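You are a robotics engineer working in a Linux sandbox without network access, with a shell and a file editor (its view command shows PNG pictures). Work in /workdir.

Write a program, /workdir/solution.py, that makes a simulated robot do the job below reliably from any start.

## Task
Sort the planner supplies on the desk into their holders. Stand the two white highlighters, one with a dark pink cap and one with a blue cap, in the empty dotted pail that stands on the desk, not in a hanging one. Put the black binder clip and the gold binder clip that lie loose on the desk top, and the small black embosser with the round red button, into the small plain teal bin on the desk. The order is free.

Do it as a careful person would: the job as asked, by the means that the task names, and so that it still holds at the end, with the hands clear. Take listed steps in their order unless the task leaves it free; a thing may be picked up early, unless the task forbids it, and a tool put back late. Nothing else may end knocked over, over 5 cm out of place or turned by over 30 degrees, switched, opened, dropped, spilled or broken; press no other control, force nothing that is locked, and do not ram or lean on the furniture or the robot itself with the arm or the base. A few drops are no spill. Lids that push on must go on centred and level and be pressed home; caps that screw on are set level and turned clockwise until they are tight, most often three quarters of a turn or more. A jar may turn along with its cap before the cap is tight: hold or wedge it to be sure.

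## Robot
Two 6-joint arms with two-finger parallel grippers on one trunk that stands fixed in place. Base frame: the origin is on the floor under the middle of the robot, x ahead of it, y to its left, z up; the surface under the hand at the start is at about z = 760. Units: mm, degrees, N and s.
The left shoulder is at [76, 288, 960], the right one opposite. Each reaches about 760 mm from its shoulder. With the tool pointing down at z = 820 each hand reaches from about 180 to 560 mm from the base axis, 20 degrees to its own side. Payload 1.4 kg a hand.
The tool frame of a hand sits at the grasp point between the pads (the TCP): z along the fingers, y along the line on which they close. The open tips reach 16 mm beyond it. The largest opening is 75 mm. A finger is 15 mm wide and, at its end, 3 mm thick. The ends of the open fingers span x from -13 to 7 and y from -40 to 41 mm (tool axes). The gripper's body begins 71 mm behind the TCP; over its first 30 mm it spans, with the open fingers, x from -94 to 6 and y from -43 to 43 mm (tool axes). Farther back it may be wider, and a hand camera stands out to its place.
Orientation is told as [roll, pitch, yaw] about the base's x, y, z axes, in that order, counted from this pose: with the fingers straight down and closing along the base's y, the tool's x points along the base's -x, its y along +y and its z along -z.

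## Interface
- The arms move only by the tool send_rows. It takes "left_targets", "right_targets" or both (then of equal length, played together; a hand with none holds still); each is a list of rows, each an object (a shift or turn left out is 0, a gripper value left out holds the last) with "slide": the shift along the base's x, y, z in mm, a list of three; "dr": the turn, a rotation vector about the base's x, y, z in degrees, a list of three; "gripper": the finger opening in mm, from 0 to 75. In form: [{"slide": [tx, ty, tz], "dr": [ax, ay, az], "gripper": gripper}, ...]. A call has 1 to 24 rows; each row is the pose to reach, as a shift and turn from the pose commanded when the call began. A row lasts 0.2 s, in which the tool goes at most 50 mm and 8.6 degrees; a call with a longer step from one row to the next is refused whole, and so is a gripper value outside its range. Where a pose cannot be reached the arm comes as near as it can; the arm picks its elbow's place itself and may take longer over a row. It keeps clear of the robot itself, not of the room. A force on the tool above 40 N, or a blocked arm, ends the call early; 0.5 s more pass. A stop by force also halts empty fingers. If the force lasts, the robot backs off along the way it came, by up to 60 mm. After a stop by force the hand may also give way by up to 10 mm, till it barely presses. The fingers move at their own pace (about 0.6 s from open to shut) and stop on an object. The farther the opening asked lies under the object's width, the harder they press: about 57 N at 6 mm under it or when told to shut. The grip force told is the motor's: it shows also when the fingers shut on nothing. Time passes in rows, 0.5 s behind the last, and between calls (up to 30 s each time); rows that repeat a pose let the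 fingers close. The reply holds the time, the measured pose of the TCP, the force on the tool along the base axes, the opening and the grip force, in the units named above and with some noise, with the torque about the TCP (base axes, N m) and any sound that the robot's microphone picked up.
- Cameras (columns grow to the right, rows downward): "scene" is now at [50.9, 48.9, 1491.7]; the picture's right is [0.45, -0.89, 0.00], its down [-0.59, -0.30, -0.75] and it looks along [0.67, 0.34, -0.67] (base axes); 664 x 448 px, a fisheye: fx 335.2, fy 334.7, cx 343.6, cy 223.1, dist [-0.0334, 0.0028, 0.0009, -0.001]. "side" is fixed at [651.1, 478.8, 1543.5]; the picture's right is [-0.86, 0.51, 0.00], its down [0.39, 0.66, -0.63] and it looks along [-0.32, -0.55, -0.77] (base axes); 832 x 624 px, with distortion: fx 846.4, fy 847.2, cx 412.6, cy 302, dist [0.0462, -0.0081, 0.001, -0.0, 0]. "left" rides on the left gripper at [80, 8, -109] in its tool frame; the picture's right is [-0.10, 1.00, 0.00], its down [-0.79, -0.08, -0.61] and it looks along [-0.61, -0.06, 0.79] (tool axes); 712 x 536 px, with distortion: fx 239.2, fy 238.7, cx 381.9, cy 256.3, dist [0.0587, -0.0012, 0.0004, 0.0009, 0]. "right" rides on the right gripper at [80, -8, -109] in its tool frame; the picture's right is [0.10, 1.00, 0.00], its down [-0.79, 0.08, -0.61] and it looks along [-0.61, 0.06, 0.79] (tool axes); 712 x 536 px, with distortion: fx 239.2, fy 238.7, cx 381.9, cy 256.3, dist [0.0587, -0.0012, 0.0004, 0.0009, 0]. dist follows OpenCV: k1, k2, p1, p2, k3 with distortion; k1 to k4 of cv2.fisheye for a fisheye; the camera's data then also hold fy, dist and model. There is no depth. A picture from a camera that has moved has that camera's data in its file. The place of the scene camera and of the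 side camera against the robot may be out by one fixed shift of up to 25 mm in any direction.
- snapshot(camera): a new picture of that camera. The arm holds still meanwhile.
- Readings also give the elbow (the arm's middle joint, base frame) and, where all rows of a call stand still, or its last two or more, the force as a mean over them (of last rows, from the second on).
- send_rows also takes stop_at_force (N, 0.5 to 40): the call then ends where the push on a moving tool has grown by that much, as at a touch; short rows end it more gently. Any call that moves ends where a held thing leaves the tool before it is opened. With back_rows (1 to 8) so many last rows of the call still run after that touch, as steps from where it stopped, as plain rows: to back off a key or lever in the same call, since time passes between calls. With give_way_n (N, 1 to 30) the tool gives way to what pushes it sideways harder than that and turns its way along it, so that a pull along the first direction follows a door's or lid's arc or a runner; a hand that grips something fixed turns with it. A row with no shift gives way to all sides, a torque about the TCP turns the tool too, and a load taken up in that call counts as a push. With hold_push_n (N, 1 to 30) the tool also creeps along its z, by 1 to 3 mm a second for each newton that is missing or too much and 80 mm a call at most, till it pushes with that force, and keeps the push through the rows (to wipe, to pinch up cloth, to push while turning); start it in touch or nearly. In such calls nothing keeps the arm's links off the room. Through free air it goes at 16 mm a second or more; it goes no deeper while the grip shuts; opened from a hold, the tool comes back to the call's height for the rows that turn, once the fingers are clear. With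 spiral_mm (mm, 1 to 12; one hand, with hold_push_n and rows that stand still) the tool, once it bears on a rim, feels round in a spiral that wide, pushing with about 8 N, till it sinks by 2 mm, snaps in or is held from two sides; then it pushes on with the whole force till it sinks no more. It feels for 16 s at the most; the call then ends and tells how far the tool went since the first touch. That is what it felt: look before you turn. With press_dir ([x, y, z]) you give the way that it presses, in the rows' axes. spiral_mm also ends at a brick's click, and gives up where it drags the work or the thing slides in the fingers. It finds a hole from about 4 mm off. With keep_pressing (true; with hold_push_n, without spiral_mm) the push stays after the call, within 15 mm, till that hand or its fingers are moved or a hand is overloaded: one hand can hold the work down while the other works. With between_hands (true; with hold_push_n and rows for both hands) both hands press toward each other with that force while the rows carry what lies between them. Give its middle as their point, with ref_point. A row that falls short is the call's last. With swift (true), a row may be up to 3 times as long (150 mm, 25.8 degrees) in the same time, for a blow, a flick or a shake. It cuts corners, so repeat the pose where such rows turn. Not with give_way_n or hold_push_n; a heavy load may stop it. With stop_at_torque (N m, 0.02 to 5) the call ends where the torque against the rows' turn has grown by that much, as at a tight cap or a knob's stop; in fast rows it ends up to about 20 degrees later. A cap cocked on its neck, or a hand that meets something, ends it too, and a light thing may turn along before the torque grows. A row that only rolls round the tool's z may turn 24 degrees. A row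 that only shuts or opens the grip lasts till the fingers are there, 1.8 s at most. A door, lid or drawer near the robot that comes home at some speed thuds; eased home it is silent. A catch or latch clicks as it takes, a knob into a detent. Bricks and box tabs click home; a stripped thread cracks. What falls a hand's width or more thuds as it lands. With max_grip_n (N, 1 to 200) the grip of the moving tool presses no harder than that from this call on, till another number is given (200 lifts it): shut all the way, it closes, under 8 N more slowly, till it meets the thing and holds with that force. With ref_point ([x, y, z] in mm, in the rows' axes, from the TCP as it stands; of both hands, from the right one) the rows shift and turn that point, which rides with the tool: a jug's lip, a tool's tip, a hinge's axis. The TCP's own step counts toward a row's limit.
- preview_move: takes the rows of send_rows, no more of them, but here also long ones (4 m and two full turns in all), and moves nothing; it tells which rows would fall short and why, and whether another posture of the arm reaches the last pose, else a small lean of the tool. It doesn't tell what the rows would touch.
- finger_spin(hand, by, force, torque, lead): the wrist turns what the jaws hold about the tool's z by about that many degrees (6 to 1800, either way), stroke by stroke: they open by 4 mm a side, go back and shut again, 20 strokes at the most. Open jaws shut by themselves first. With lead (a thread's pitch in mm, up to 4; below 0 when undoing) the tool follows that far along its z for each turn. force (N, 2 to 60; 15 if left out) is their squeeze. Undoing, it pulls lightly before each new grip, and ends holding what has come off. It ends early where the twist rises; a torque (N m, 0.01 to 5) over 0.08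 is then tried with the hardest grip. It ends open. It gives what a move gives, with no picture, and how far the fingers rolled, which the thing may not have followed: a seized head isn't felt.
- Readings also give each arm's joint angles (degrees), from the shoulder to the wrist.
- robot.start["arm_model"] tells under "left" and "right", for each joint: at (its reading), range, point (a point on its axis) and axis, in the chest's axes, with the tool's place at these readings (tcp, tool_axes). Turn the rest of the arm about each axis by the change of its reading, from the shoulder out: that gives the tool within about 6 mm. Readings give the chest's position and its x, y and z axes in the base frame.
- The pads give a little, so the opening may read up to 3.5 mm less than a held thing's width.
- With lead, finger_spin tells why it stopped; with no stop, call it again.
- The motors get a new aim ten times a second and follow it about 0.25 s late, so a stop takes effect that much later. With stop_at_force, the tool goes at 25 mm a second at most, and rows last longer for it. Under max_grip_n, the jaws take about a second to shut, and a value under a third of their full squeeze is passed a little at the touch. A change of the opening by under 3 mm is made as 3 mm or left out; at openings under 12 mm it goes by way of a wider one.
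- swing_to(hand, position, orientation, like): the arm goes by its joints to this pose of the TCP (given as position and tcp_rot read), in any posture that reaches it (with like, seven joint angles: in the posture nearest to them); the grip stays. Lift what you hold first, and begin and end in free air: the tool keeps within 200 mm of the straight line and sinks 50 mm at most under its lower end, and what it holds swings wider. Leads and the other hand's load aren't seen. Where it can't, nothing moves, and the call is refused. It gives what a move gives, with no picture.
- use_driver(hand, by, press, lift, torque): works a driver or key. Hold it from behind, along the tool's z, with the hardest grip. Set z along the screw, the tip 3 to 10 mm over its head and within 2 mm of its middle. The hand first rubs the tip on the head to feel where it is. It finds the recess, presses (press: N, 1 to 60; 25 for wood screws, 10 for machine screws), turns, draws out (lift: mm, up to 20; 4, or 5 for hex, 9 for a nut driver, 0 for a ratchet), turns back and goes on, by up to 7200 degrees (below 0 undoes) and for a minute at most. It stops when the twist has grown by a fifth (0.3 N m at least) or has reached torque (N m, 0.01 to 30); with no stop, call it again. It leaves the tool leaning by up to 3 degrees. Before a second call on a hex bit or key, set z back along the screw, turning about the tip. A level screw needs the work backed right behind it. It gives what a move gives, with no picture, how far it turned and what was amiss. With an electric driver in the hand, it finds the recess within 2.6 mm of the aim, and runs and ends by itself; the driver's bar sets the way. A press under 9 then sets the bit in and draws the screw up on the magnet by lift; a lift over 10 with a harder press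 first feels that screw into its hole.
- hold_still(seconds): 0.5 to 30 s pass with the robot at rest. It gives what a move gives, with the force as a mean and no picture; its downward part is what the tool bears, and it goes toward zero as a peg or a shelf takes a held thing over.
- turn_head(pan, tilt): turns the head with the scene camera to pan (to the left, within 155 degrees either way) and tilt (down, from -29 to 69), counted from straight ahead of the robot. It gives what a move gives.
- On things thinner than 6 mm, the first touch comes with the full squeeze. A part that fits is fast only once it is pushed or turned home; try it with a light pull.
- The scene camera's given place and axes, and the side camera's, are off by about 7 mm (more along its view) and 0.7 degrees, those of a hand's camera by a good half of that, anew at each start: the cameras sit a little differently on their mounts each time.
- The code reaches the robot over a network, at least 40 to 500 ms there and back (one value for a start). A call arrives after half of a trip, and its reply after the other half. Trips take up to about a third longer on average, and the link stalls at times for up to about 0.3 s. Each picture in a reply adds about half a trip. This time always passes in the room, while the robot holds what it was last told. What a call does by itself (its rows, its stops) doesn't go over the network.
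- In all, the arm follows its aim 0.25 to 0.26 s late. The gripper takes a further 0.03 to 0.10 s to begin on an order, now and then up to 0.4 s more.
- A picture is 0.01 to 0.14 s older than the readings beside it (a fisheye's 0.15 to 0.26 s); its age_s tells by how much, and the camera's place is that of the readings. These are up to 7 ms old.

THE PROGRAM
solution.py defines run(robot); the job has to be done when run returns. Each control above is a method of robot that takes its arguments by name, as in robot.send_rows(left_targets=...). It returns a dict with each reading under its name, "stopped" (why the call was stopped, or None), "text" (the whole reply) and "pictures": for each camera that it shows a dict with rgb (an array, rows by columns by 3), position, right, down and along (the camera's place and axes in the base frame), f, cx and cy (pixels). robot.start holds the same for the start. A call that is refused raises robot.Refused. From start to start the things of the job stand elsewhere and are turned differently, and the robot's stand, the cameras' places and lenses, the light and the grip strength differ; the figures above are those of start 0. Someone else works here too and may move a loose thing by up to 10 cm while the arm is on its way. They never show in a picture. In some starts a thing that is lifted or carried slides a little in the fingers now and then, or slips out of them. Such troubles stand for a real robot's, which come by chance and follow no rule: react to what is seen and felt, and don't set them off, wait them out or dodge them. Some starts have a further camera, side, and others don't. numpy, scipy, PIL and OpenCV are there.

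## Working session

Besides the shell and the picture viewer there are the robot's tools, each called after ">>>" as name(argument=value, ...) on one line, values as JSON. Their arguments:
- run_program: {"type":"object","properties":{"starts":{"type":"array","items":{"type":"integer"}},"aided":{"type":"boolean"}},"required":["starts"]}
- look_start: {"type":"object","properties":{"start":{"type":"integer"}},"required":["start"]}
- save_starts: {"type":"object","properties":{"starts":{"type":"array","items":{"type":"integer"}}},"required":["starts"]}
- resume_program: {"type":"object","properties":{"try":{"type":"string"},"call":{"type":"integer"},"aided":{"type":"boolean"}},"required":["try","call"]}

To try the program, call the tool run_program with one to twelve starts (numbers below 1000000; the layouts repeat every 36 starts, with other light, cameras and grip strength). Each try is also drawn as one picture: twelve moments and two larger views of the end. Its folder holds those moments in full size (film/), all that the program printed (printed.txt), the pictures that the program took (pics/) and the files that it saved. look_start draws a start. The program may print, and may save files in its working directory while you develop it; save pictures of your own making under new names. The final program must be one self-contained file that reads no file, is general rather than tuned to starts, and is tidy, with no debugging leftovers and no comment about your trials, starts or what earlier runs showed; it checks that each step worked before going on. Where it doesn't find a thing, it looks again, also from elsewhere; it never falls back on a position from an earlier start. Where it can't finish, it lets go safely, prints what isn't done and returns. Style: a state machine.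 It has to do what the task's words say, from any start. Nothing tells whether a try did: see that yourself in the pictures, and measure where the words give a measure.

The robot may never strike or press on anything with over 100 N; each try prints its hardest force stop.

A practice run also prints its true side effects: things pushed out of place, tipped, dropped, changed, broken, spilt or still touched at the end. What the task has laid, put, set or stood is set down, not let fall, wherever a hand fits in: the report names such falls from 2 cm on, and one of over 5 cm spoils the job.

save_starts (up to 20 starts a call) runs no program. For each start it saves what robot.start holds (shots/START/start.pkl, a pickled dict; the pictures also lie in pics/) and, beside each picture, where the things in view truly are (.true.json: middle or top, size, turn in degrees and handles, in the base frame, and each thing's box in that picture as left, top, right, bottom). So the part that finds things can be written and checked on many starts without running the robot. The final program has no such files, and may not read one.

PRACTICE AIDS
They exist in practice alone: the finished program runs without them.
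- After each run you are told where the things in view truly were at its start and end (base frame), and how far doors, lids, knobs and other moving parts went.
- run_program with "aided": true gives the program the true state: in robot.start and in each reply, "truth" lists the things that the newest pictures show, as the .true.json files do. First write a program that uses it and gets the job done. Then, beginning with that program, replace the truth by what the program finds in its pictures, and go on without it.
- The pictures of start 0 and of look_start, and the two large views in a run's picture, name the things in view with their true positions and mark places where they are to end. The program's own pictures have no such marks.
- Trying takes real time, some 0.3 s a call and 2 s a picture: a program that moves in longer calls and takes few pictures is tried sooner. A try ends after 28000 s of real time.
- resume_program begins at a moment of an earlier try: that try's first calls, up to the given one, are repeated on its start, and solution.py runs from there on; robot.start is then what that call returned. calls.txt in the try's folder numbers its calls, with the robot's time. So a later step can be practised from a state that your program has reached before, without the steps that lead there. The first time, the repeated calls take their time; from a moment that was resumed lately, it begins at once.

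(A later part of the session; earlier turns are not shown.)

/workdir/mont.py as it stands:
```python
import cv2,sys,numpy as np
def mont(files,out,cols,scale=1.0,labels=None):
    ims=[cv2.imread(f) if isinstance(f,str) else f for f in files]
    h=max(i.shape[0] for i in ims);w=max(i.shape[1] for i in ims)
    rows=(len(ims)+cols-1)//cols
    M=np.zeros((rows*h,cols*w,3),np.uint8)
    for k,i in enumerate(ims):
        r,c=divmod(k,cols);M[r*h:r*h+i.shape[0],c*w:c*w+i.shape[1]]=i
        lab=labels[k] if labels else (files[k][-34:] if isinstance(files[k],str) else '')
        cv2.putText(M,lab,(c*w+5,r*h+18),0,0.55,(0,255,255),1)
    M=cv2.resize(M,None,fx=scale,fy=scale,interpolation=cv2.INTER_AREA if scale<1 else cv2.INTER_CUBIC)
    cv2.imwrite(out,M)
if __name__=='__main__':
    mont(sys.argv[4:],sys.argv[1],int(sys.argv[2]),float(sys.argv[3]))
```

```bash
cd /workdir && cat > kin.py <<'E'
import numpy as np
from scipy.spatial.transform import Rotation as Rot
R_DOWN=np.diag([-1.,1.,-1.])
def rpy_to_R(rpy): return Rot.from_euler('xyz',rpy,degrees=True).as_matrix()@R_DOWN
def R_to_rpy(R): return Rot.from_matrix(R@R_DOWN).as_euler('xyz',degrees=True)
def fk_model(m,q,chest=np.array([0,0,960.])):
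    R=np.eye(3);t=np.zeros(3);pts=[];axes=[]
    for j in range(7):
        a=np.array(m['axis'][j]);p=np.array(m['point'][j])
        pts.append(R@p+t+chest);axes.append(R@a)
        if np.linalg.norm(a)<.5: continue
        Rj=Rot.from_rotvec(a/np.linalg.norm(a)*np.radians(q[j]-m['at'][j])).as_matrix()
        t=R@(p-Rj@p)+t;R=R@Rj
    return R@np.array(m['tcp'])+t+chest,R@np.array(m['tool_axes']).T,np.array(pts),np.array(axes)
if __name__=='__main__':
    import pickle
    np.set_printoptions(precision=2,suppress=True,linewidth=200)
    for n in (0,2,12):
        s=pickle.load(open(f'shots/{n}/start.pkl','rb'))
        for h in('left','right'):
            m=s['arm_model'][h]
            p,R,pts,ax=fk_model(m,[0,0,0,90,0,90,0])
            print(n,h,p,R.T.round(3).tolist());print(np.c_[pts,ax])
E
python3 kin.py
cat > solution.py <<'E'
import numpy as np, pickle, time
def run(robot):
    print([a for a in dir(robot) if not a.startswith('_')])
    s=robot.start
    t=time.time()
    r=robot.turn_head(pan=0,tilt=58); print(r['text'],list(r['pictures']),time.time()-t)
    t=time.time()
    r=robot.swing_to(hand='left',position=[250,450,1050],orientation=[0,0,30]); print(r['text'],list(r['pictures']),time.time()-t)
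    r=robot.swing_to(hand='right',position=[250,-450,1050],orientation=[0,0,-30]); print(r['text'],list(r['pictures']),time.time()-t)
    t=time.time()
    r=robot.snapshot(camera='scene'); print(r.keys(),r['text'],list(r['pictures']),time.time()-t)
    r=robot.preview_move(left_targets=[{'slide':[600,-300,-200]}]); print(r)
    t=time.time()
    r=robot.send_rows(left_targets=[{'slide':[15*i,-40*i,-10*i],'dr':[0,0,-3*i]} for i in range(1,11)]); print(r['text'],list(r['pictures']),time.time()-t)
    robot.snapshot(camera='side');robot.snapshot(camera='left');robot.snapshot(camera='scene')
    r=robot.swing_to(hand='right',position=[330,-150,950],orientation=[50,0,0]); print(r['text'])
    robot.snapshot(camera='right')
    r=robot.send_rows(left_targets=[{'dr':[0,0,-8*i]} for i in range(1,12)]); print(r['text'])
    robot.snapshot(camera='side');robot.snapshot(camera='left');robot.snapshot(camera='right')
    r=robot.send_rows(left_targets=[{'gripper':0}]); print(r['text'])
    robot.snapshot(camera='side');robot.snapshot(camera='left');robot.snapshot(camera='right')
E
```

```text
0 left [ 565.26  299.99 1240.04] [[0.0, -0.0, -1.0], [0.0, 1.0, -0.0], [1.0, -0.0, -0.0]]
[[  60.    300.    919.1     0.      0.     -1.  ]
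 [  80.01  300.04  960.      0.      1.      0.  ]
 [  80.01  300.04  960.      0.      0.      0.  ]
 [  80.03  299.97 1223.97    0.      1.     -0.  ]
 [ 324.96  299.99 1284.01    0.      1.     -0.  ]
 [ 398.94  299.99 1323.57   -0.      0.      1.  ]
 [ 434.27  300.05 1284.07   -1.      0.      0.  ]]
0 right [ 565.28 -299.96 1239.97] [[-0.0, 0.0, -1.0], [-0.0, 1.0, 0.0], [1.0, 0.0, 0.0]]
[[  60.   -300.    919.1     0.      0.      1.  ]
 [  79.95 -300.    960.     -0.      1.      0.  ]
 [  79.95 -300.    960.      0.      0.      0.  ]
 [  79.97 -299.99 1224.02   -0.      1.     -0.  ]
 [ 324.96 -299.96 1283.99   -0.      1.      0.  ]
 [ 399.   -299.99 1323.55   -0.     -0.     -1.  ]
 [ 434.27 -300.01 1283.98    1.      0.      0.  ]]
2 left [ 565.31  300.04 1240.05] [[0.0, -0.0, -1.0], [-0.0, 1.0, -0.0], [1.0, 0.0, -0.0]]
[[  60.    300.    919.1     0.      0.     -1.  ]
 [  80.04  300.01  960.     -0.      1.      0.  ]
 [  80.04  300.01  960.      0.      0.      0.  ]
 [  80.    299.92 1223.97   -0.      1.      0.  ]
 [ 325.02  299.97 1284.01   -0.      1.      0.  ]
 [ 399.01  299.98 1323.51    0.      0.      1.  ]
 [ 434.32  299.97 1283.99   -1.     -0.      0.  ]]
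2 right [ 565.25 -299.95 1239.98] [[0.0, 0.0, -1.0], [-0.0, 1.0, 0.0], [1.0, 0.0, 0.0]]
[[  60.   -300.    919.1     0.      0.      1.  ]
 [  79.99 -299.94  960.     -0.      1.      0.  ]
 [  79.99 -299.94  960.      0.      0.      0.  ]
 [  79.97 -300.02 1223.99   -0.      1.     -0.  ]
 [ 324.98 -299.99 1284.     -0.      1.     -0.  ]
 [ 398.91 -300.   1323.52    0.      0.     -1.  ]
 [ 434.28 -300.02 1284.      1.      0.      0.  ]]
12 left [ 565.28  299.97 1239.99] [[0.0, 0.0, -1.0], [0.0, 1.0, 0.0], [1.0, -0.0, -0.0]]
[[  60.    300.    919.1     0.      0.     -1.  ]
 [  80.    299.95  960.      0.      1.      0.  ]
 [  80.    299.95  960.      0.      0.      0.  ]
 [  79.99  300.01 1224.05    0.      1.      0.  ]
 [ 324.98  299.99 1283.96    0.      1.      0.  ]
 [ 398.98  300.   1323.5    -0.      0.      1.  ]
 [ 434.19  299.96 1284.03   -1.      0.      0.  ]]
12 right [ 565.38 -300.02 1240.04] [[0.0, 0.0, -1.0], [0.0, 1.0, 0.0], [1.0, -0.0, 0.0]]
[[  60.   -300.    919.1     0.      0.      1.  ]
 [  80.   -300.01  960.      0.      1.      0.  ]
 [  80.   -300.01  960.      0.      0.      0.  ]
 [  79.98 -300.01 1224.04    0.      1.     -0.  ]
 [ 325.05 -299.95 1284.03    0.      1.     -0.  ]
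 [ 399.03 -299.97 1323.46    0.     -0.     -1.  ]
 [ 434.35 -300.06 1283.97    1.     -0.      0.  ]]
```

>>> run_program(starts=[0], aided=true)

```text
start 0: the program crashed; ended at 2 s after 2 calls; force stops 0; side effects: none; picture: runs/003_start0/film.png
truly, at the start (base frame, mm): highlighter middle [407.0, -20.0, 766.0], turned 93.0 degrees; highlighter middle [344.0, -89.0, 766.0], turned 93.0 degrees; flower embosser middle [561.0, -33.0, 770.0], turned 179.0 degrees; mini bin middle [449.0, 159.0, 790.0], turned -150.0 degrees; binder clip middle [340.0, 132.0, 768.0], turned 93.0 degrees; binder clip middle [298.0, 62.0, 768.0], turned -137.0 degrees; dotted pail middle [577.0, -151.0, 845.0], turned -82.0 degrees; embosser button middle [558.0, -33.0, 801.0], slid to -0.0 (shut 0.0, open 7.0); washi tape roll middle [450.0, 330.0, 767.0], turned -90.0 degrees; artificial succulent middle [595.0, 147.0, 827.0], turned -90.0 degrees; felt pen middle [489.0, -494.0, 821.0], turned -93.0 degrees
truly, at the end (base frame, mm): highlighter middle [407.0, -20.0, 766.0], turned 93.0 degrees; highlighter middle [344.0, -89.0, 766.0], turned 93.0 degrees; flower embosser middle [561.0, -33.0, 770.0], turned 179.0 degrees; mini bin middle [449.0, 159.0, 790.0], turned -150.0 degrees; binder clip middle [340.0, 132.0, 768.0], turned 93.0 degrees; binder clip middle [298.0, 62.0, 768.0], turned -137.0 degrees; dotted pail middle [577.0, -151.0, 845.0], turned -82.0 degrees; embosser button middle [558.0, -33.0, 801.0], slid to -0.0 (shut 0.0, open 7.0); washi tape roll middle [450.0, 330.0, 767.0], turned -90.0 degrees; artificial succulent middle [595.0, 147.0, 827.0], turned -90.0 degrees; felt pen middle [489.0, -494.0, 821.0], turned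 -93.0 degrees
truly, parts that move: embosser button slides from 0 (shut) to 7 (open) mm: -0 at the start, -0 to -0 on the way, -0 at the end
['Refused', 'start']
time: 1.5
left_position: [246.1, 115.9, 1033.7]
left_tcp_rot: [-0.6, 0.0, -0.2]
left_wrist_force: [0.5, -0.2, -0.2]
left_torque: [-0.01, 0.02, 0.04]
left_finger_gap: 74.9
left_finger_force: 0.1
left_joint angles: [38.4, 5.6, 0.0, 86.4, 87.5, 89.5, 38.2]
left_elbow: [96.2, 271.9, 1222.9]
right_position: [292.7, -155.1, 1011.3]
right_tcp_rot: [0.1, 0.7, 0.4]
right_wrist_force: [-0.5, -0.4, -0.2]
right_torque: [0.01, 0.03, -0.03]
right_finger_gap: 74.9
right_finger_force: 0.0
right_joint angles: [27.5, 9.6, 0.0, 87.1, 83.8, 89.6, 27.1]
right_elbow: [117.0, -270.0, 1220.0]
chest position: [-0.1, 0.2, 959.9]
chest axes: [[1.0, 0.0, 0.0], [0.0, 1.0, 0.0], [0.0, 0.0, 1.0]]
head pan, tilt: [0.1, 58.0] [] 1.3464758396148682
Traceback (most recent call last):
  File "solution.py", line 8, in run
    r=robot.swing_to(hand='left',position=[250,450,1050],orientation=[0,0,30]); print(r['text'],list(r['pictures']),time.time()-t)
Refused: it found no way there; nothing moved
```

```bash
cd /workdir && cat > base.py <<'E'
import numpy as np, pickle, time
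from scipy.spatial.transform import Rotation as Rot
R_DOWN=np.diag([-1.,1.,-1.])
SIDE={'left':1,'right':-1}
R_TOOL=np.array([[0,0,1],[0,1,0],[-1,0,0.]])
def rx(a): c,s=np.cos(a),np.sin(a); return np.array([[1,0,0],[0,c,-s],[0,s,c]])
def ry(a): c,s=np.cos(a),np.sin(a); return np.array([[c,0,s],[0,1,0],[-s,0,c]])
def rz(a): c,s=np.cos(a),np.sin(a); return np.array([[c,-s,0],[s,c,0],[0,0,1]])
def rpy_to_R(rpy): return Rot.from_euler('xyz',rpy,degrees=True).as_matrix()@R_DOWN
def joints(hand,q):
    s=SIDE[hand]; return np.radians([-s*q[0],q[1],q[3]-90,q[4],s*(q[5]-90),-s*q[6]])
def fk(hand,a):
    R=rz(a[0]);p=np.array([60,300*SIDE[hand],960.])+R@[20,0,0]
    R=R@ry(a[1]);p=p+R@[0,0,264]
    R=R@ry(a[2]);p=p+R@[245,0,60]
    R=R@ry(a[3]);p=p+R@[74,0,0]
    R=R@rz(a[4])@rx(a[5]);p=p+R@[166.3,0,-44]
    return p,R@R_TOOL
def ik(hand,p,R):
    W=np.array(p)-R@[44,0,166.3]-[60,300*SIDE[hand],960]
    a1=np.arctan2(W[1],W[0]);M=rz(-a1)@R@R_TOOL.T
    a5=np.arcsin(M[1,0]);pit=np.arctan2(-M[2,0],M[0,0]);a6=np.arctan2(-M[1,2],M[1,1])
    r=np.hypot(W[0],W[1])-20-74*np.cos(pit);z=W[2]+74*np.sin(pit)
    L2=np.hypot(245,60);d=np.hypot(r,z)
    if d>264+L2: return None
    b=np.arccos((264**2+d*d-L2*L2)/(2*264*d));e=np.arccos((264**2+L2*L2-d*d)/(2*264*L2))
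    a2=np.pi/2-np.arctan2(z,r)-b;a3=np.pi/2+np.arctan2(60,245)-e
    return np.array([a1,a2,a3,pit-a2-a3,a5,a6])
class Rig:
    def __init__(s,robot):
        s.r=robot;s.last=robot.start;s.log=[];s.cmd={h:s.pose(h) for h in SIDE}
    def pose(s,h): return np.array(s.last[h+'_position']),rpy_to_R(s.last[h+'_tcp_rot'])
    def q(s,h): return joints(h,s.last[h+'_joint angles'])
    def poses(s,h,L,**kw):
        g=kw.pop('gripper',None)
        for i in range(0,len(L),24):
            p0,R0=s.cmd[h]
            rows=[{'slide':(p-p0).tolist(),'dr':Rot.from_matrix(R@R0.T).as_rotvec(degrees=True).tolist()} for p,R in L[i:i+24]]
            if g is not None: rows[0]['gripper']=g
            s.last=s.r.send_rows(**{h+'_targets':rows},**kw);s.cmd[h]=L[i:i+24][-1]
            if s.last['stopped']: print('STOP',s.last['text']);s.cmd[h]=s.pose(h);break
        p,R=s.pose(h)
        print(h,'t',s.last['time'],'at',p,'err',(p-s.cmd[h][0]).round(1),Rot.from_matrix(R@s.cmd[h][1].T).as_rotvec(degrees=True).round(1),'fk',(fk(h,s.q(h))[0]-p).round(1),'dq',np.degrees(s.q(h)-ik(h,*s.cmd[h])).round(1),'F',s.last[h+'_wrist_force'],list(s.last['pictures']))
    def goq(s,h,q,**kw):
        q0=ik(h,*s.cmd[h]);n=1
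        while 1:
            L=[fk(h,q0+(q-q0)*i/n) for i in range(n+1)]
            if all(np.linalg.norm(a[0]-b[0])<40 and Rot.from_matrix(a[1]@b[1].T).magnitude()<np.radians(8) for a,b in zip(L,L[1:])): break
            n+=1
        s.poses(h,L[1:],**kw)
    def go(s,h,p,rpy,**kw):
        q=ik(h,p,rpy_to_R(rpy));print('q',np.degrees(q).round());s.goq(h,q,**kw)
    def snap(s,c):
        r=s.r.snapshot(camera=c);s.log.append((c,r));return r
    def save(s): pickle.dump(s.log,open('log.pkl','wb'))
E
cat base.py > solution.py; cat >> solution.py <<'E'
def run(robot):
    np.set_printoptions(suppress=True,linewidth=200)
    g=Rig(robot)
    robot.turn_head(pan=0,tilt=58)
    t=time.time()
    g.goq('left',np.radians([45,0,0,80,0,0]));print(time.time()-t)
    g.goq('right',np.radians([-45,0,0,80,0,0]))
    t=time.time()
    r=g.snap('scene');print(time.time()-t,list(r),r['text'][:200])
    print(robot.preview_move(left_targets=[{'slide':[600,-300,-200]}]))
    g.go('left',[380,50,870],[0,0,0])
    g.go('right',[400,-200,900],[75,0,0])
    g.snap('side');g.snap('left');g.snap('right')
    g.go('left',[380,50,870],[0,0,-90])
    g.snap('side');g.snap('left');g.snap('right')
    g.poses('left',[g.cmd['left']],gripper=0)
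    g.snap('side');g.snap('left');g.snap('right');g.snap('scene')
    g.save()
E
```

```text
(no output)
```

>>> run_program(starts=[0], aided=true)

```text
start 0: the program ran to its end; ended at 24 s after 19 calls; force stops 0; side effects: none; picture: runs/004_start0/film.png
truly, at the start (base frame, mm): highlighter middle [407.0, -20.0, 766.0], turned 93.0 degrees; highlighter middle [344.0, -89.0, 766.0], turned 93.0 degrees; flower embosser middle [561.0, -33.0, 770.0], turned 179.0 degrees; mini bin middle [449.0, 159.0, 790.0], turned -150.0 degrees; binder clip middle [340.0, 132.0, 768.0], turned 93.0 degrees; binder clip middle [298.0, 62.0, 768.0], turned -137.0 degrees; dotted pail middle [577.0, -151.0, 845.0], turned -82.0 degrees; embosser button middle [558.0, -33.0, 801.0], slid to -0.0 (shut 0.0, open 7.0); washi tape roll middle [450.0, 330.0, 767.0], turned -90.0 degrees; artificial succulent middle [595.0, 147.0, 827.0], turned -90.0 degrees; felt pen middle [489.0, -494.0, 821.0], turned -93.0 degrees
truly, at the end (base frame, mm): highlighter middle [407.0, -20.0, 766.0], turned 93.0 degrees; third dotted pail top [577.0, -151.0, 764.0], turned -82.0 degrees; highlighter middle [344.0, -89.0, 766.0], turned 93.0 degrees; flower embosser middle [561.0, -33.0, 770.0], turned 179.0 degrees; mini bin middle [449.0, 159.0, 790.0], turned -150.0 degrees; binder clip middle [340.0, 132.0, 768.0], turned 93.0 degrees; binder clip middle [298.0, 62.0, 768.0], turned -137.0 degrees; embosser button middle [558.0, -33.0, 801.0], slid to -0.0 (shut 0.0, open 7.0); dotted pail middle [577.0, -151.0, 845.0], turned -82.0 degrees; artificial succulent middle [595.0, 147.0, 827.0], turned -90.0 degrees; felt pen middle [489.0, -494.0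, 821.0], turned -93.0 degrees; note holder middle [701.0, 62.0, 944.0], turned -90.0 degrees; note block middle [702.0, 62.0, 949.0], turned -90.0 degrees; foil press middle [518.0, -499.0, 792.0], turned -90.0 degrees; journal card box middle [732.0, -239.0, 963.0], turned -89.0 degrees; clear stamp box middle [737.0, -241.0, 942.0], turned -90.0 degrees
truly, parts that move: embosser button slides from 0 (shut) to 7 (open) mm: -0 at the start, -0 to -0 on the way, -0 at the end; foil press power button slides from 0 (shut) to 2 (open) mm: -0 at the start, -0 to -0 on the way, -0 at the end; foil press reverse button slides from 0 (shut) to 2 (open) mm: -0 at the start, -0 to -0 on the way, -0 at the end; foil press heat dial turns from 0 (shut) to 100 (open) degrees: 0 at the start, 0 to 0 on the way, 0 at the end
foot_top_z': [760.0, 776.0]}, {'name': 'binder clip', 'centre': [298.0, 62.0, 768.0], 'size': [25.0, 30.0, 16.0], 'yaw': -137.0, 'tilt': 0, 'foot_top_z': [760.0, 776.0]}, {'name': 'felt pen', 'centre': [489.0, -494.0, 821.0], 'size': [145.0, 10.0, 10.0], 'yaw': -93.0, 'tilt': 0, 'foot_top_z': [816.0, 826.0]}, {'name': 'paint brush', 'centre': [385.0, 610.0, 764.0], 'size': [200.0, 9.0, 9.0], 'yaw': -87.0, 'tilt': 0, 'foot_top_z': [760.0, 769.0]}, {'name': 'foil press power button', 'centre': [472.0, -677.0, 818.0], 'handles': [[472.0, -677.0, 819.0]], 'moves': 'slides', 'axis': [0.0, 0.0, -1.0], 'now': -0.0, 'shut_open': [0.0, 2.0]}, {'name': 'washi tape roll', 'centre': [450.0, 330.0, 767.0], 'size': [44.0, 44.0, 15.0], 'yaw': -90.0, 'tilt': 0, 'foot_top_z': [760.0, 775.0]}, {'name': 'foil press', 'centre': [518.0, -499.0, 792.0], 'size': [546.0, 188.0, 65.0], 'yaw': -90.0, 'tilt': 0, 'foot_top_z': [760.0, 825.0]}, {'name': 'chipboard divider', 'centre':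 [515.0, 446.0, 761.0], 'size': [98.0, 150.0, 2.0], 'yaw': -92.0, 'tilt': 0, 'foot_top_z': [760.0, 761.0]}, {'name': 'chipboard divider', 'centre': [515.0, 556.0, 761.0], 'size': [98.0, 150.0, 2.0], 'yaw': -90.0, 'tilt': 0, 'foot_top_z': [760.0, 761.0]}, {'name': 'foil press reverse button', 'centre': [472.0, -727.0, 818.0], 'handles': [[472.0, -727.0, 819.0]], 'moves': 'slides', 'axis': [0.0, 0.0, -1.0], 'now': -0.0, 'shut_open': [0.0, 2.0]}, {'name': 'chipboard divider', 'centre': [515.0, 666.0, 761.0], 'size': [98.0, 150.0, 2.0], 'yaw': -88.0, 'tilt': 0, 'foot_top_z': [760.0, 761.0]}, {'name': 'foil press heat dial', 'centre': [564.0, -704.0, 821.0], 'handles': [[564.0, -704.0, 826.0]], 'moves': 'turns', 'axis': [0.0, 0.0, 1.0], 'pivot': [564.0, -704.0, 817.0], 'now': 0.0, 'shut_open': [0.0, 100.0]}], 'pictures': {}}
q [-34.  41. -16.  65.   0. -34.]
left t 11.8 at [378.6  52.7 871.9] err [-1.4  2.7  1.9] [-0.1  0.2  0.1] fk [0.1 0.  0.1] dq [ 0.3 -0.6  0.6  0.1 -0.2  0.2] F [-5.0, 4.7, 0.5] []
q [ -9.  47.  -1.  74.  73. -31.]
right t 15.4 at [ 400.7 -201.5  903.3] err [ 0.7 -1.5  3.3] [-0.7 -0.2 -0.3] fk [ 0.2 -0.4  0.3] dq [-0.2 -1.1  0.3 -0.8 -0.6  1.3] F [-2.7, 1.5, 2.0] []
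q [-43.  40. -14.  64.   0.  47.]
left t 19.7 at [380.6  52.  865.9] err [ 0.6  2.  -4.1] [0.4 0.4 0.4] fk [ 0.2 -0.1  0.4] dq [ 0.3  0.6 -0.  -0.  -0.  -0. ] F [7.8, -6.0, -0.7] []
left t 22.2 at [380.1  52.1 865.7] err [ 0.1  2.1 -4.3] [0.4 0.6 0.4] fk [-0.   0.  -0.1] dq [ 0.3  0.7 -0.   0.1 -0.1 -0.1] F [2.7, -2.2, -0.3] []
```

```bash
cd /workdir && ls runs/004_start0 runs/004_start0/*/; cut -c1-700 runs/004_start0/printed.txt | head -20; cat runs/004_start0/calls.txt | cut -c1-150| head; P=runs/004_start0/pics; python3 mont.py v/a.png 3 0.8 $(ls $P/*.png | tail -11 | head -10 | tail -9)
```

```text
runs/004_start0:
calls.txt
film
film.png
log.pkl
pics
printed.txt
solution.py

runs/004_start0/film/:
00_0s.png
01_7s.png
02_7s.png
03_7s.png
04_7s.png
05_15s.png
06_15s.png
07_21s.png
08_21s.png
09_24s.png
10_24s.png
11_24s.png

runs/004_start0/pics/:
000_left.json
000_left.png
000_right.json
000_right.png
000_scene.json
000_scene.png
000_side.json
000_side.png
005_scene.json
005_scene.png
010_side.json
010_side.png
011_left.json
011_left.png
012_right.json
012_right.png
014_side.json
014_side.png
015_left.json
015_left.png
016_right.json
016_right.png
019_side.json
019_side.png
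020_left.json
020_left.png
021_right.json
021_right.png
022_scene.json
022_scene.png
left t 4.5 at [ 246.9  487.2 1039.5] err [ 0.7  1.  -0.2] [-0.1  0.4  0.2] fk [ 0.  -0.  -0.2] dq [-0.1  0.6 -0.5  0.3  0.3 -0.3] F [3.0, 1.7, 3.1] []
3.1887526512145996
right t 7.2 at [ 243.9 -484.3 1039.9] err [-2.3  1.9  0.2] [-0.1  0.7 -0.3] fk [ 0.2  0.2 -0.2] dq [ 0.3 -0.3  0.3  0.4 -0.6  0.5] F [3.1, -1.2, 1.9] []
3.6215991973876953 ['stopped', 'text', 'taken', 'truth', 'pictures'] taken
{'stopped': None, 'text': 'left hand would fall short: row 1 (row 1: joint 4 at its end (1 is at the shoulder); short by 357.0 mm and 0.0 degrees; no clear posture reaches the last pose from here)', 'left hand would fall short': 'row 1 (row 1: joint 4 at its end (1 is at the shoulder); short by 357.0 mm and 0.0 degrees; no clear posture reaches the last pose from here)', 'truth': [{'name': 'highlighter', 'centre': [407.0, -20.0, 766.0], 'size': [135.0, 13.0, 13.0], 'yaw': 93.0, 'tilt': 0, 'foot_top_z': [760.0, 773.0]}, {'name': 'highlighter', 'centre': [344.0, -89.0, 766.0], 'size': [135.0, 13.0, 13.0], 'yaw': 93.0, 'tilt': 0, 'foot_top_z': [760.0, 773.0]}, {'name': 'flower embosser', 'centr
q [-34.  41. -16.  65.   0. -34.]
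left t 11.8 at [378.6  52.7 871.9] err [-1.4  2.7  1.9] [-0.1  0.2  0.1] fk [0.1 0.  0.1] dq [ 0.3 -0.6  0.6  0.1 -0.2  0.2] F [-5.0, 4.7, 0.5] []
q [ -9.  47.  -1.  74.  73. -31.]
right t 15.4 at [ 400.7 -201.5  903.3] err [ 0.7 -1.5  3.3] [-0.7 -0.2 -0.3] fk [ 0.2 -0.4  0.3] dq [-0.2 -1.1  0.3 -0.8 -0.6  1.3] F [-2.7, 1.5, 2.0] []
q [-43.  40. -14.  64.   0.  47.]
left t 19.7 at [380.6  52.  865.9] err [ 0.6  2.  -4.1] [0.4 0.4 0.4] fk [ 0.2 -0.1  0.4] dq [ 0.3  0.6 -0.  -0.  -0.  -0. ] F [7.8, -6.0, -0.7] []
left t 22.2 at [380.1  52.1 865.7] err [ 0.1  2.1 -4.3] [0.4 0.6 0.4] fk [-0.   0.  -0.1] dq [ 0.3  0.7 -0.   0.1 -0.1 -0.1] F [2.7, -2.2, -0.3] []
1 1.5 s turn_head
2 4.5 s send_rows
3 7.2 s send_rows
4 7.5 s snapshot
5 7.9 s preview_move
6 11.8 s send_rows
7 15.4 s send_rows
8 15.7 s snapshot
9 16.0 s snapshot
10 16.4 s snapshot
```

View /workdir/v/a.png

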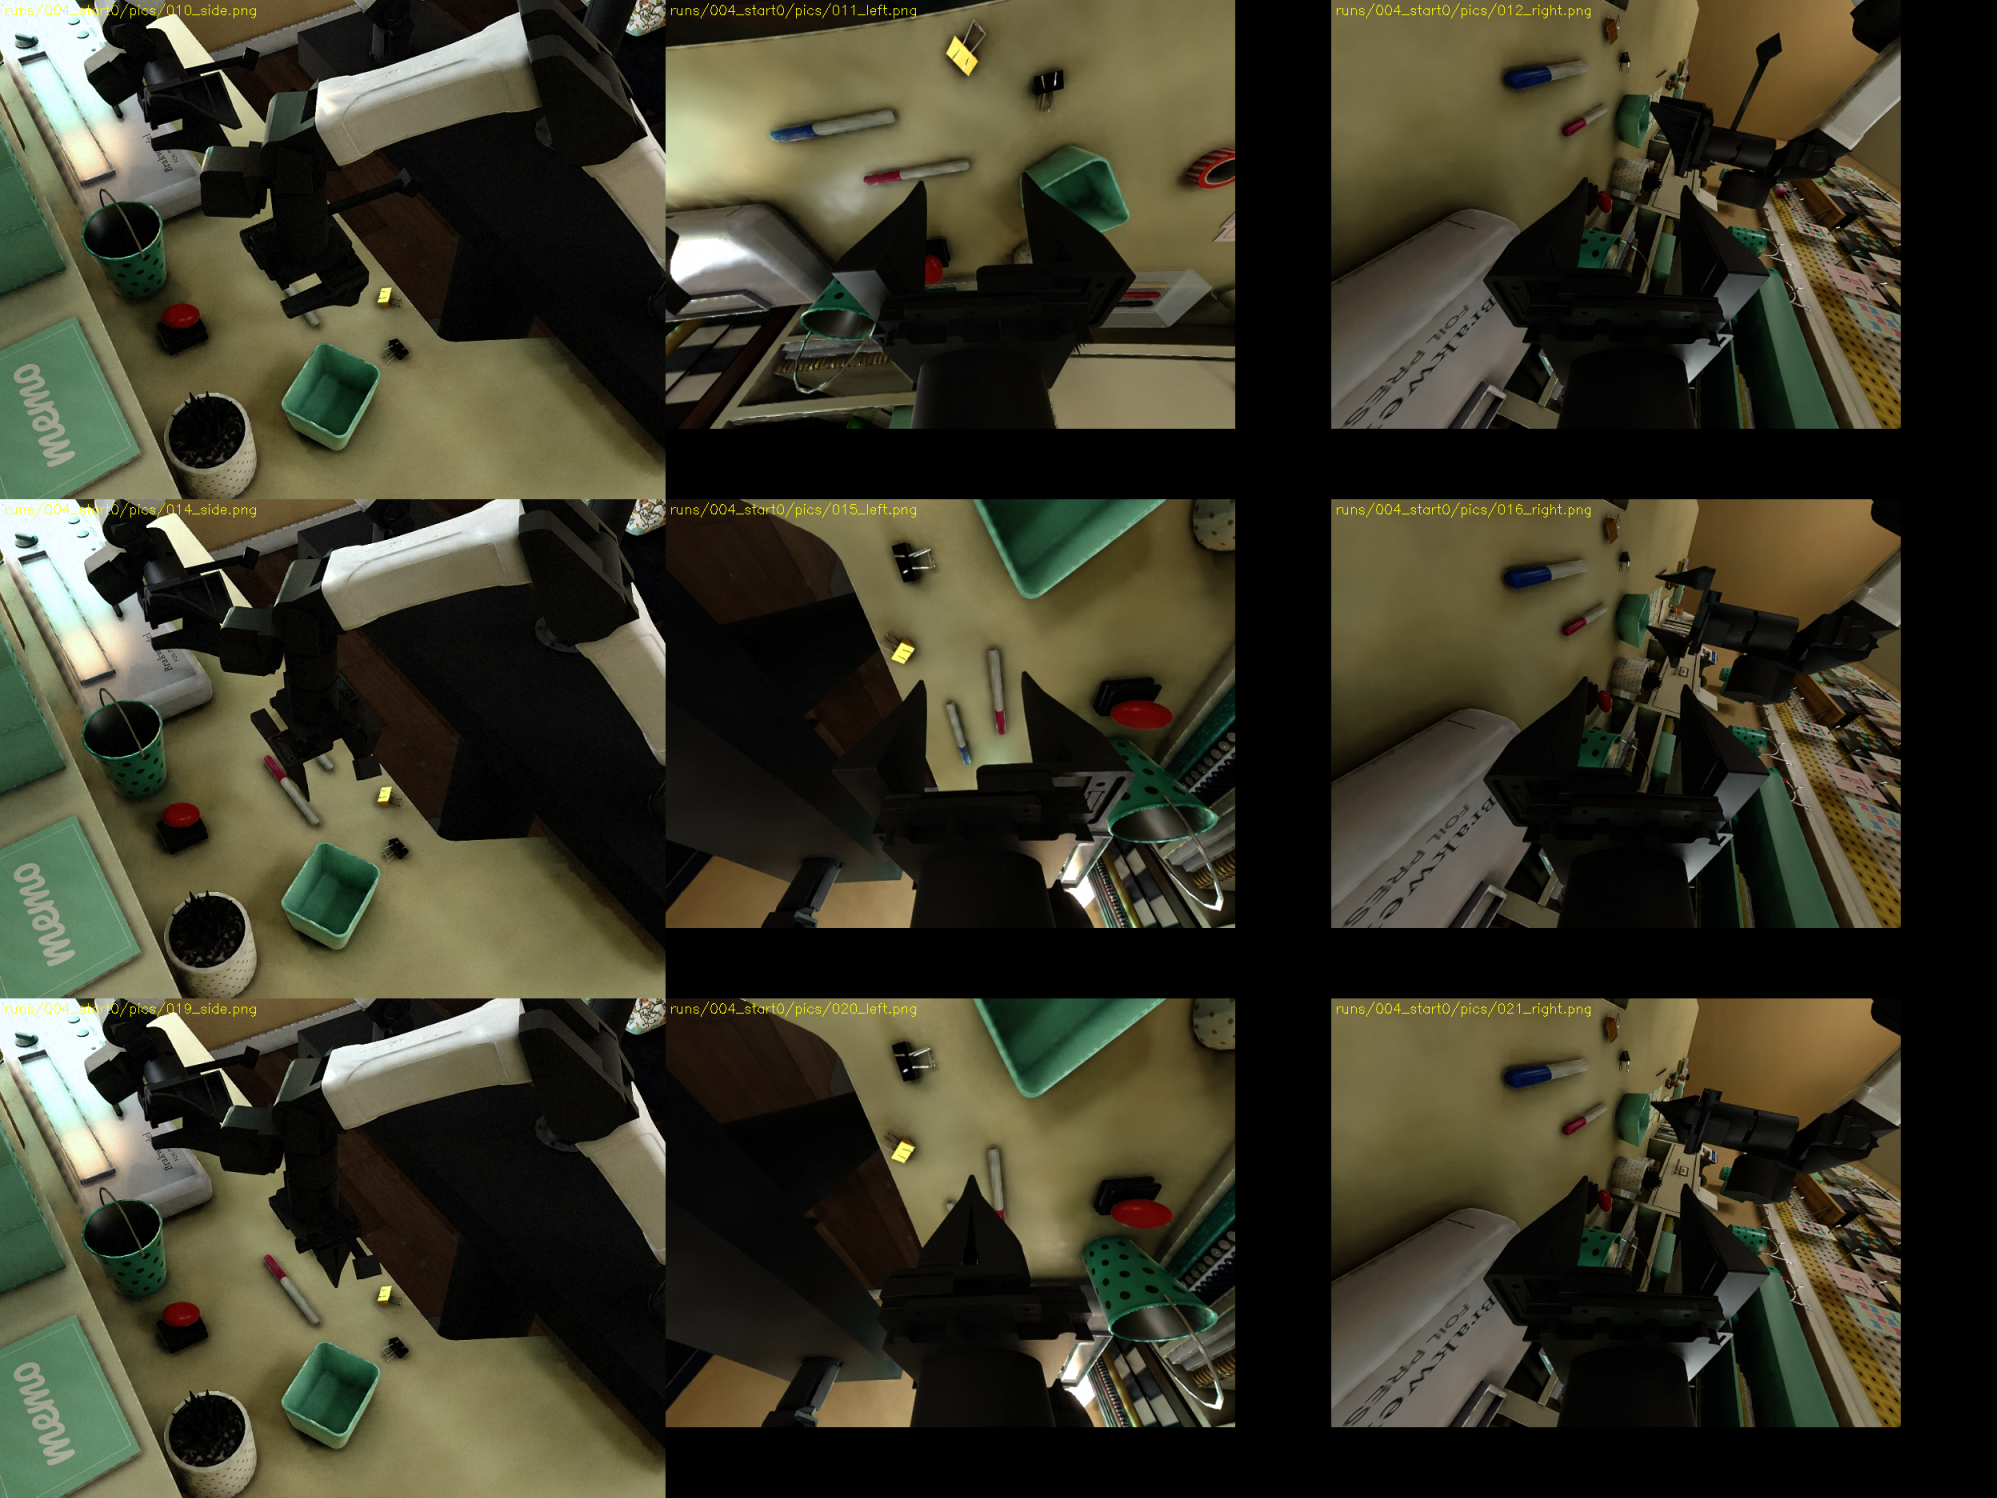

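View /workdir/runs/004_start0/film.png

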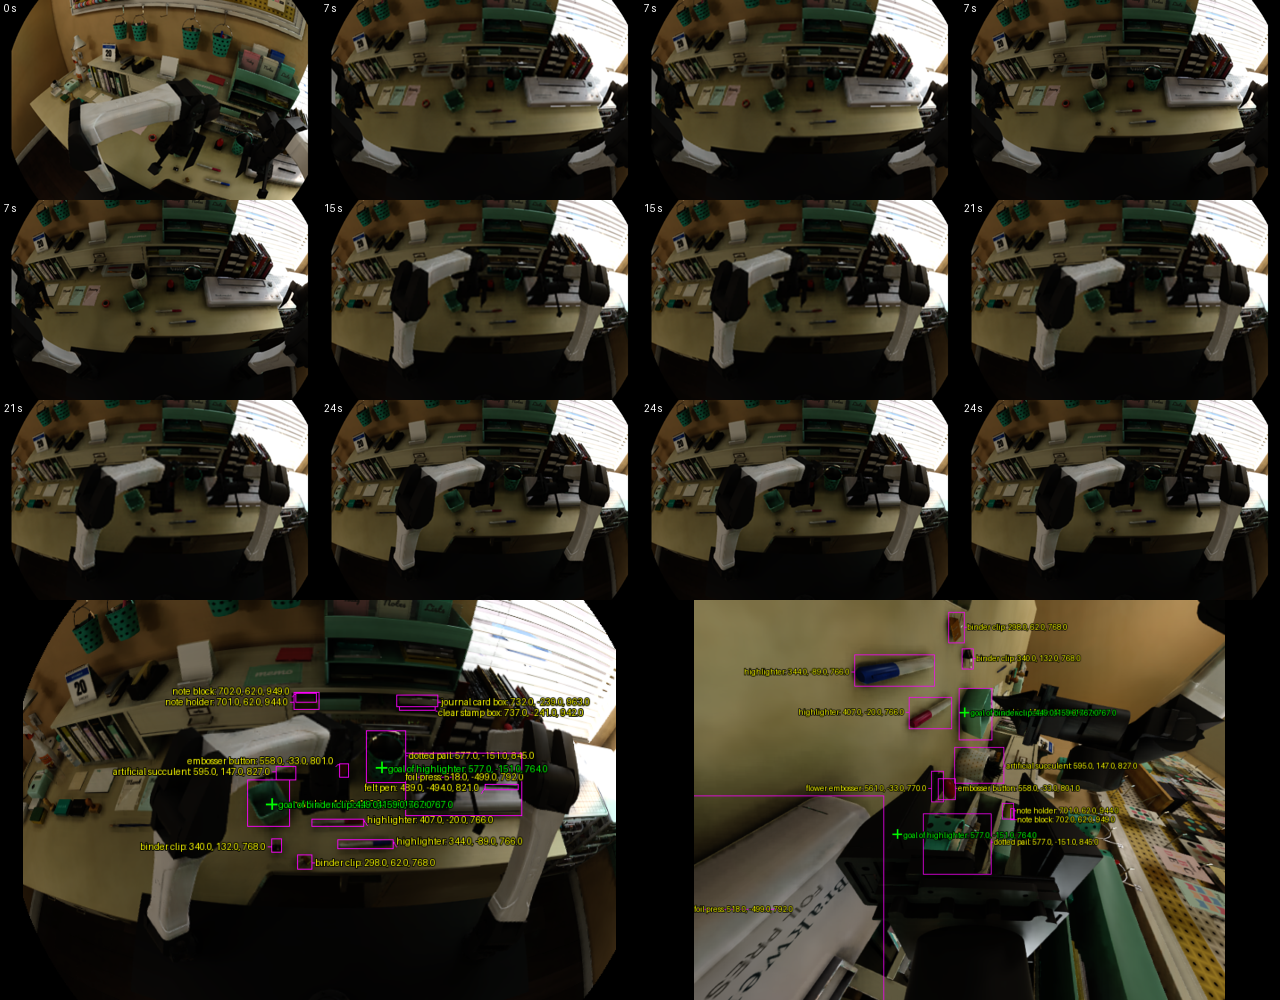

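```bash
cd /workdir && cat > crop.py <<'E'
import cv2,numpy as np
from mont import mont
def crop(f,x0,y0,x1,y1,W=600,g=0.6):
    i=(cv2.imread(f) if isinstance(f,str) else f)[y0:y1,x0:x1];s=W/max(i.shape[:2])
    return ((cv2.resize(i,None,fx=s,fy=s,interpolation=cv2.INTER_CUBIC)/255.)**g*255).astype(np.uint8)
E
python3 -c "
from crop import *
P='runs/004_start0/pics/'
mont([crop(P+'012_right.png',380,20,620,260),crop(P+'016_right.png',370,60,530,220),crop(P+'020_left.png',510,190,710,390),crop(P+'005_scene.png',220,140,440,330),crop(P+'019_side.png',80,220,320,460),crop(P+'020_left.png',255,40,435,220)],'v/a.png',3)"
```

```text
(no output)
```

View /workdir/v/a.png

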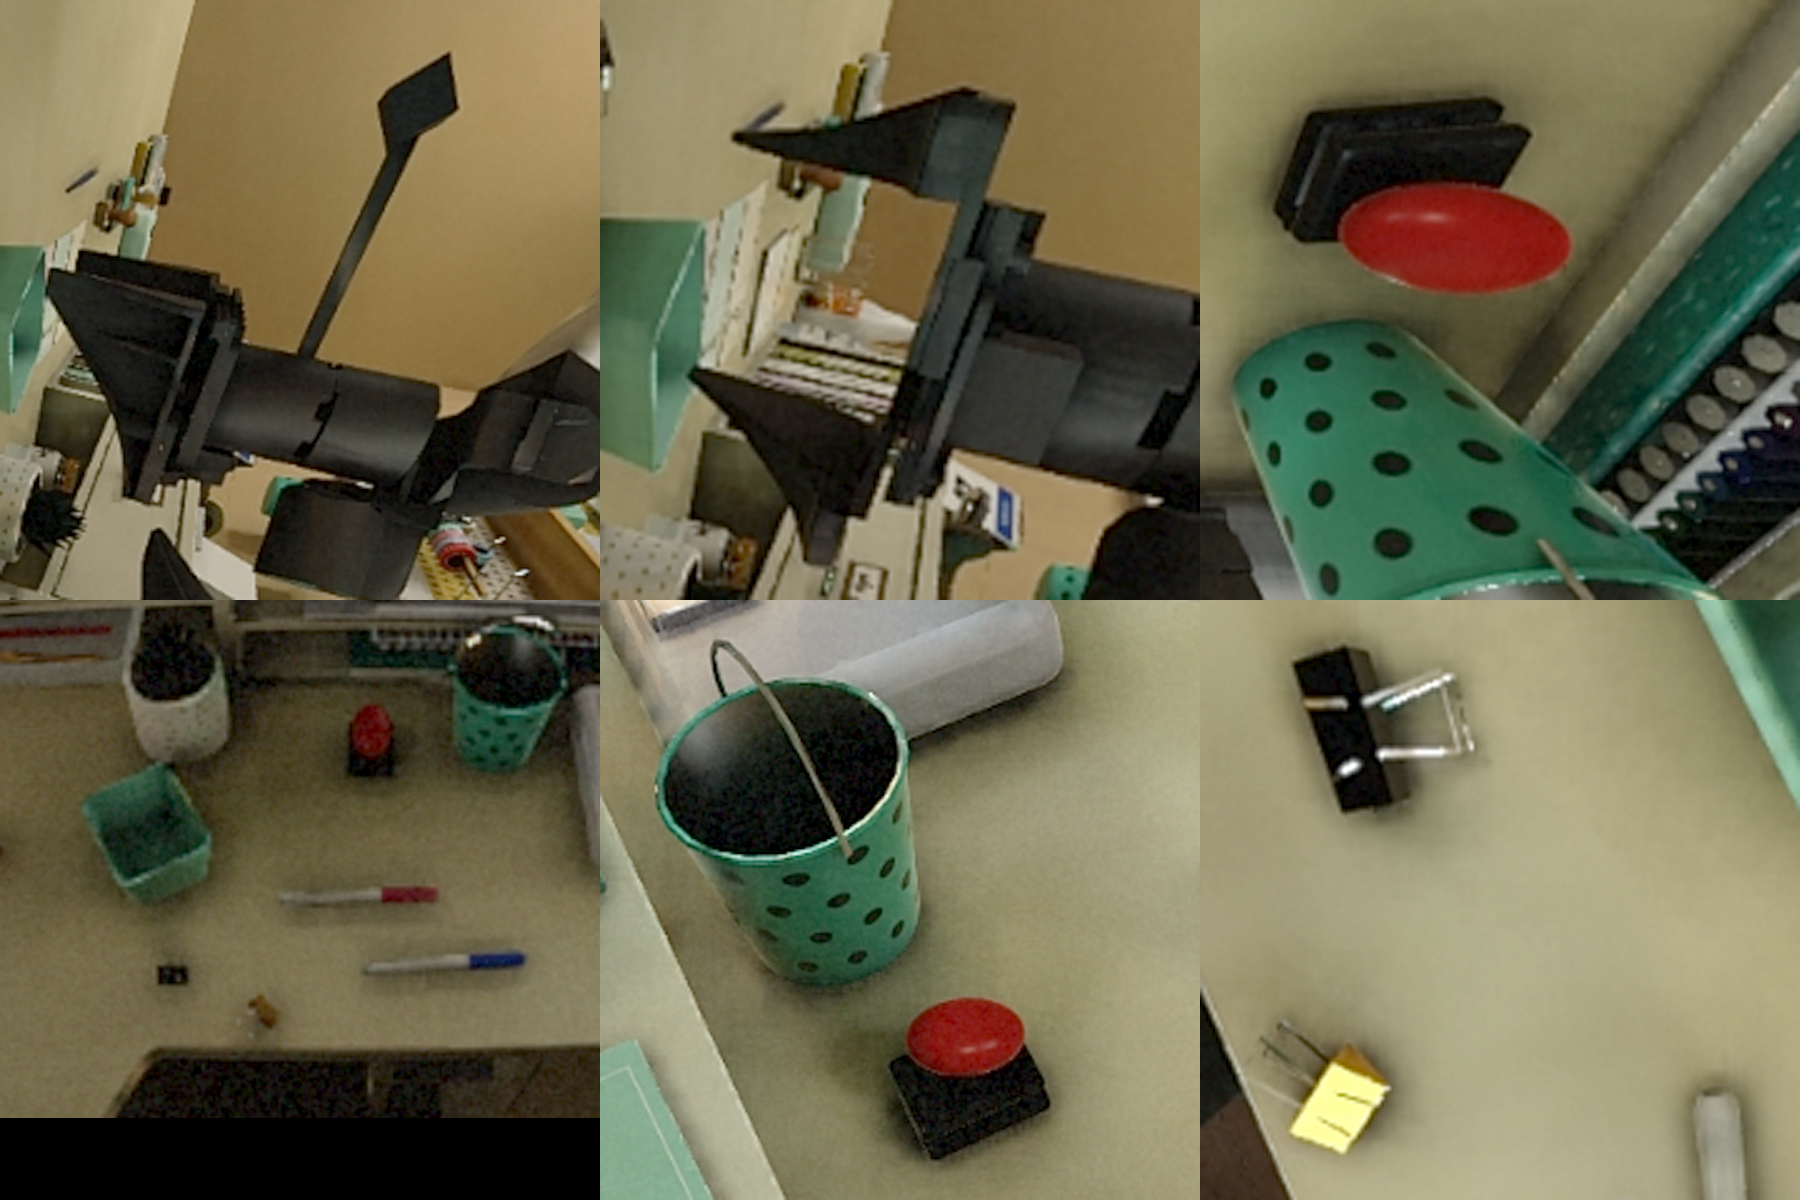

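```bash
cd /workdir && cat base.py > solution.py; cat >> solution.py <<'E'
def run(robot):
    import io,contextlib
    np.set_printoptions(suppress=True,linewidth=200)
    g=Rig(robot)
    robot.turn_head(pan=0,tilt=58)
    park={'left':np.radians([45,0,0,80,0,0]),'right':np.radians([-45,0,0,80,0,0])}
    rng=np.random.default_rng(1)
    with contextlib.redirect_stdout(io.StringIO()) as f:
      for h in park: g.goq(h,park[h])
      g.snap('scene');g.snap('side')
      for h in park:
        n=0
        g.go(h,[300,150*SIDE[h],1010],[0,0,0])
        while n<18:
            p=np.array([rng.uniform(300,460),rng.uniform(-150,150),rng.uniform(985,1040)])
            R=rz(rng.uniform(-2,2))@rx(rng.uniform(-.5,.5))@ry(rng.uniform(-.7,.6))@R_DOWN
            q=ik(h,p,R)
            if q is None or abs(q[3])>1.45 or abs(q[5])>1.95 or q[2]<-1.1: continue
            c=p+R@[80,0,-109];v=np.array([430,0,760])-c
            if v@(R@[-.61,0,.79])/np.linalg.norm(v)<.72 or (v@R)[0]/np.linalg.norm(v)<-.55: continue
            g.goq(h,q);g.snap(h);g.log[-1][1]['reading']=g.last;n+=1
        g.go(h,[300,150*SIDE[h],1010],[0,0,0])
        g.goq(h,park[h])
    open('moves.txt','w').write(f.getvalue())
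    g.save()
E
```

```text
(no output)
```

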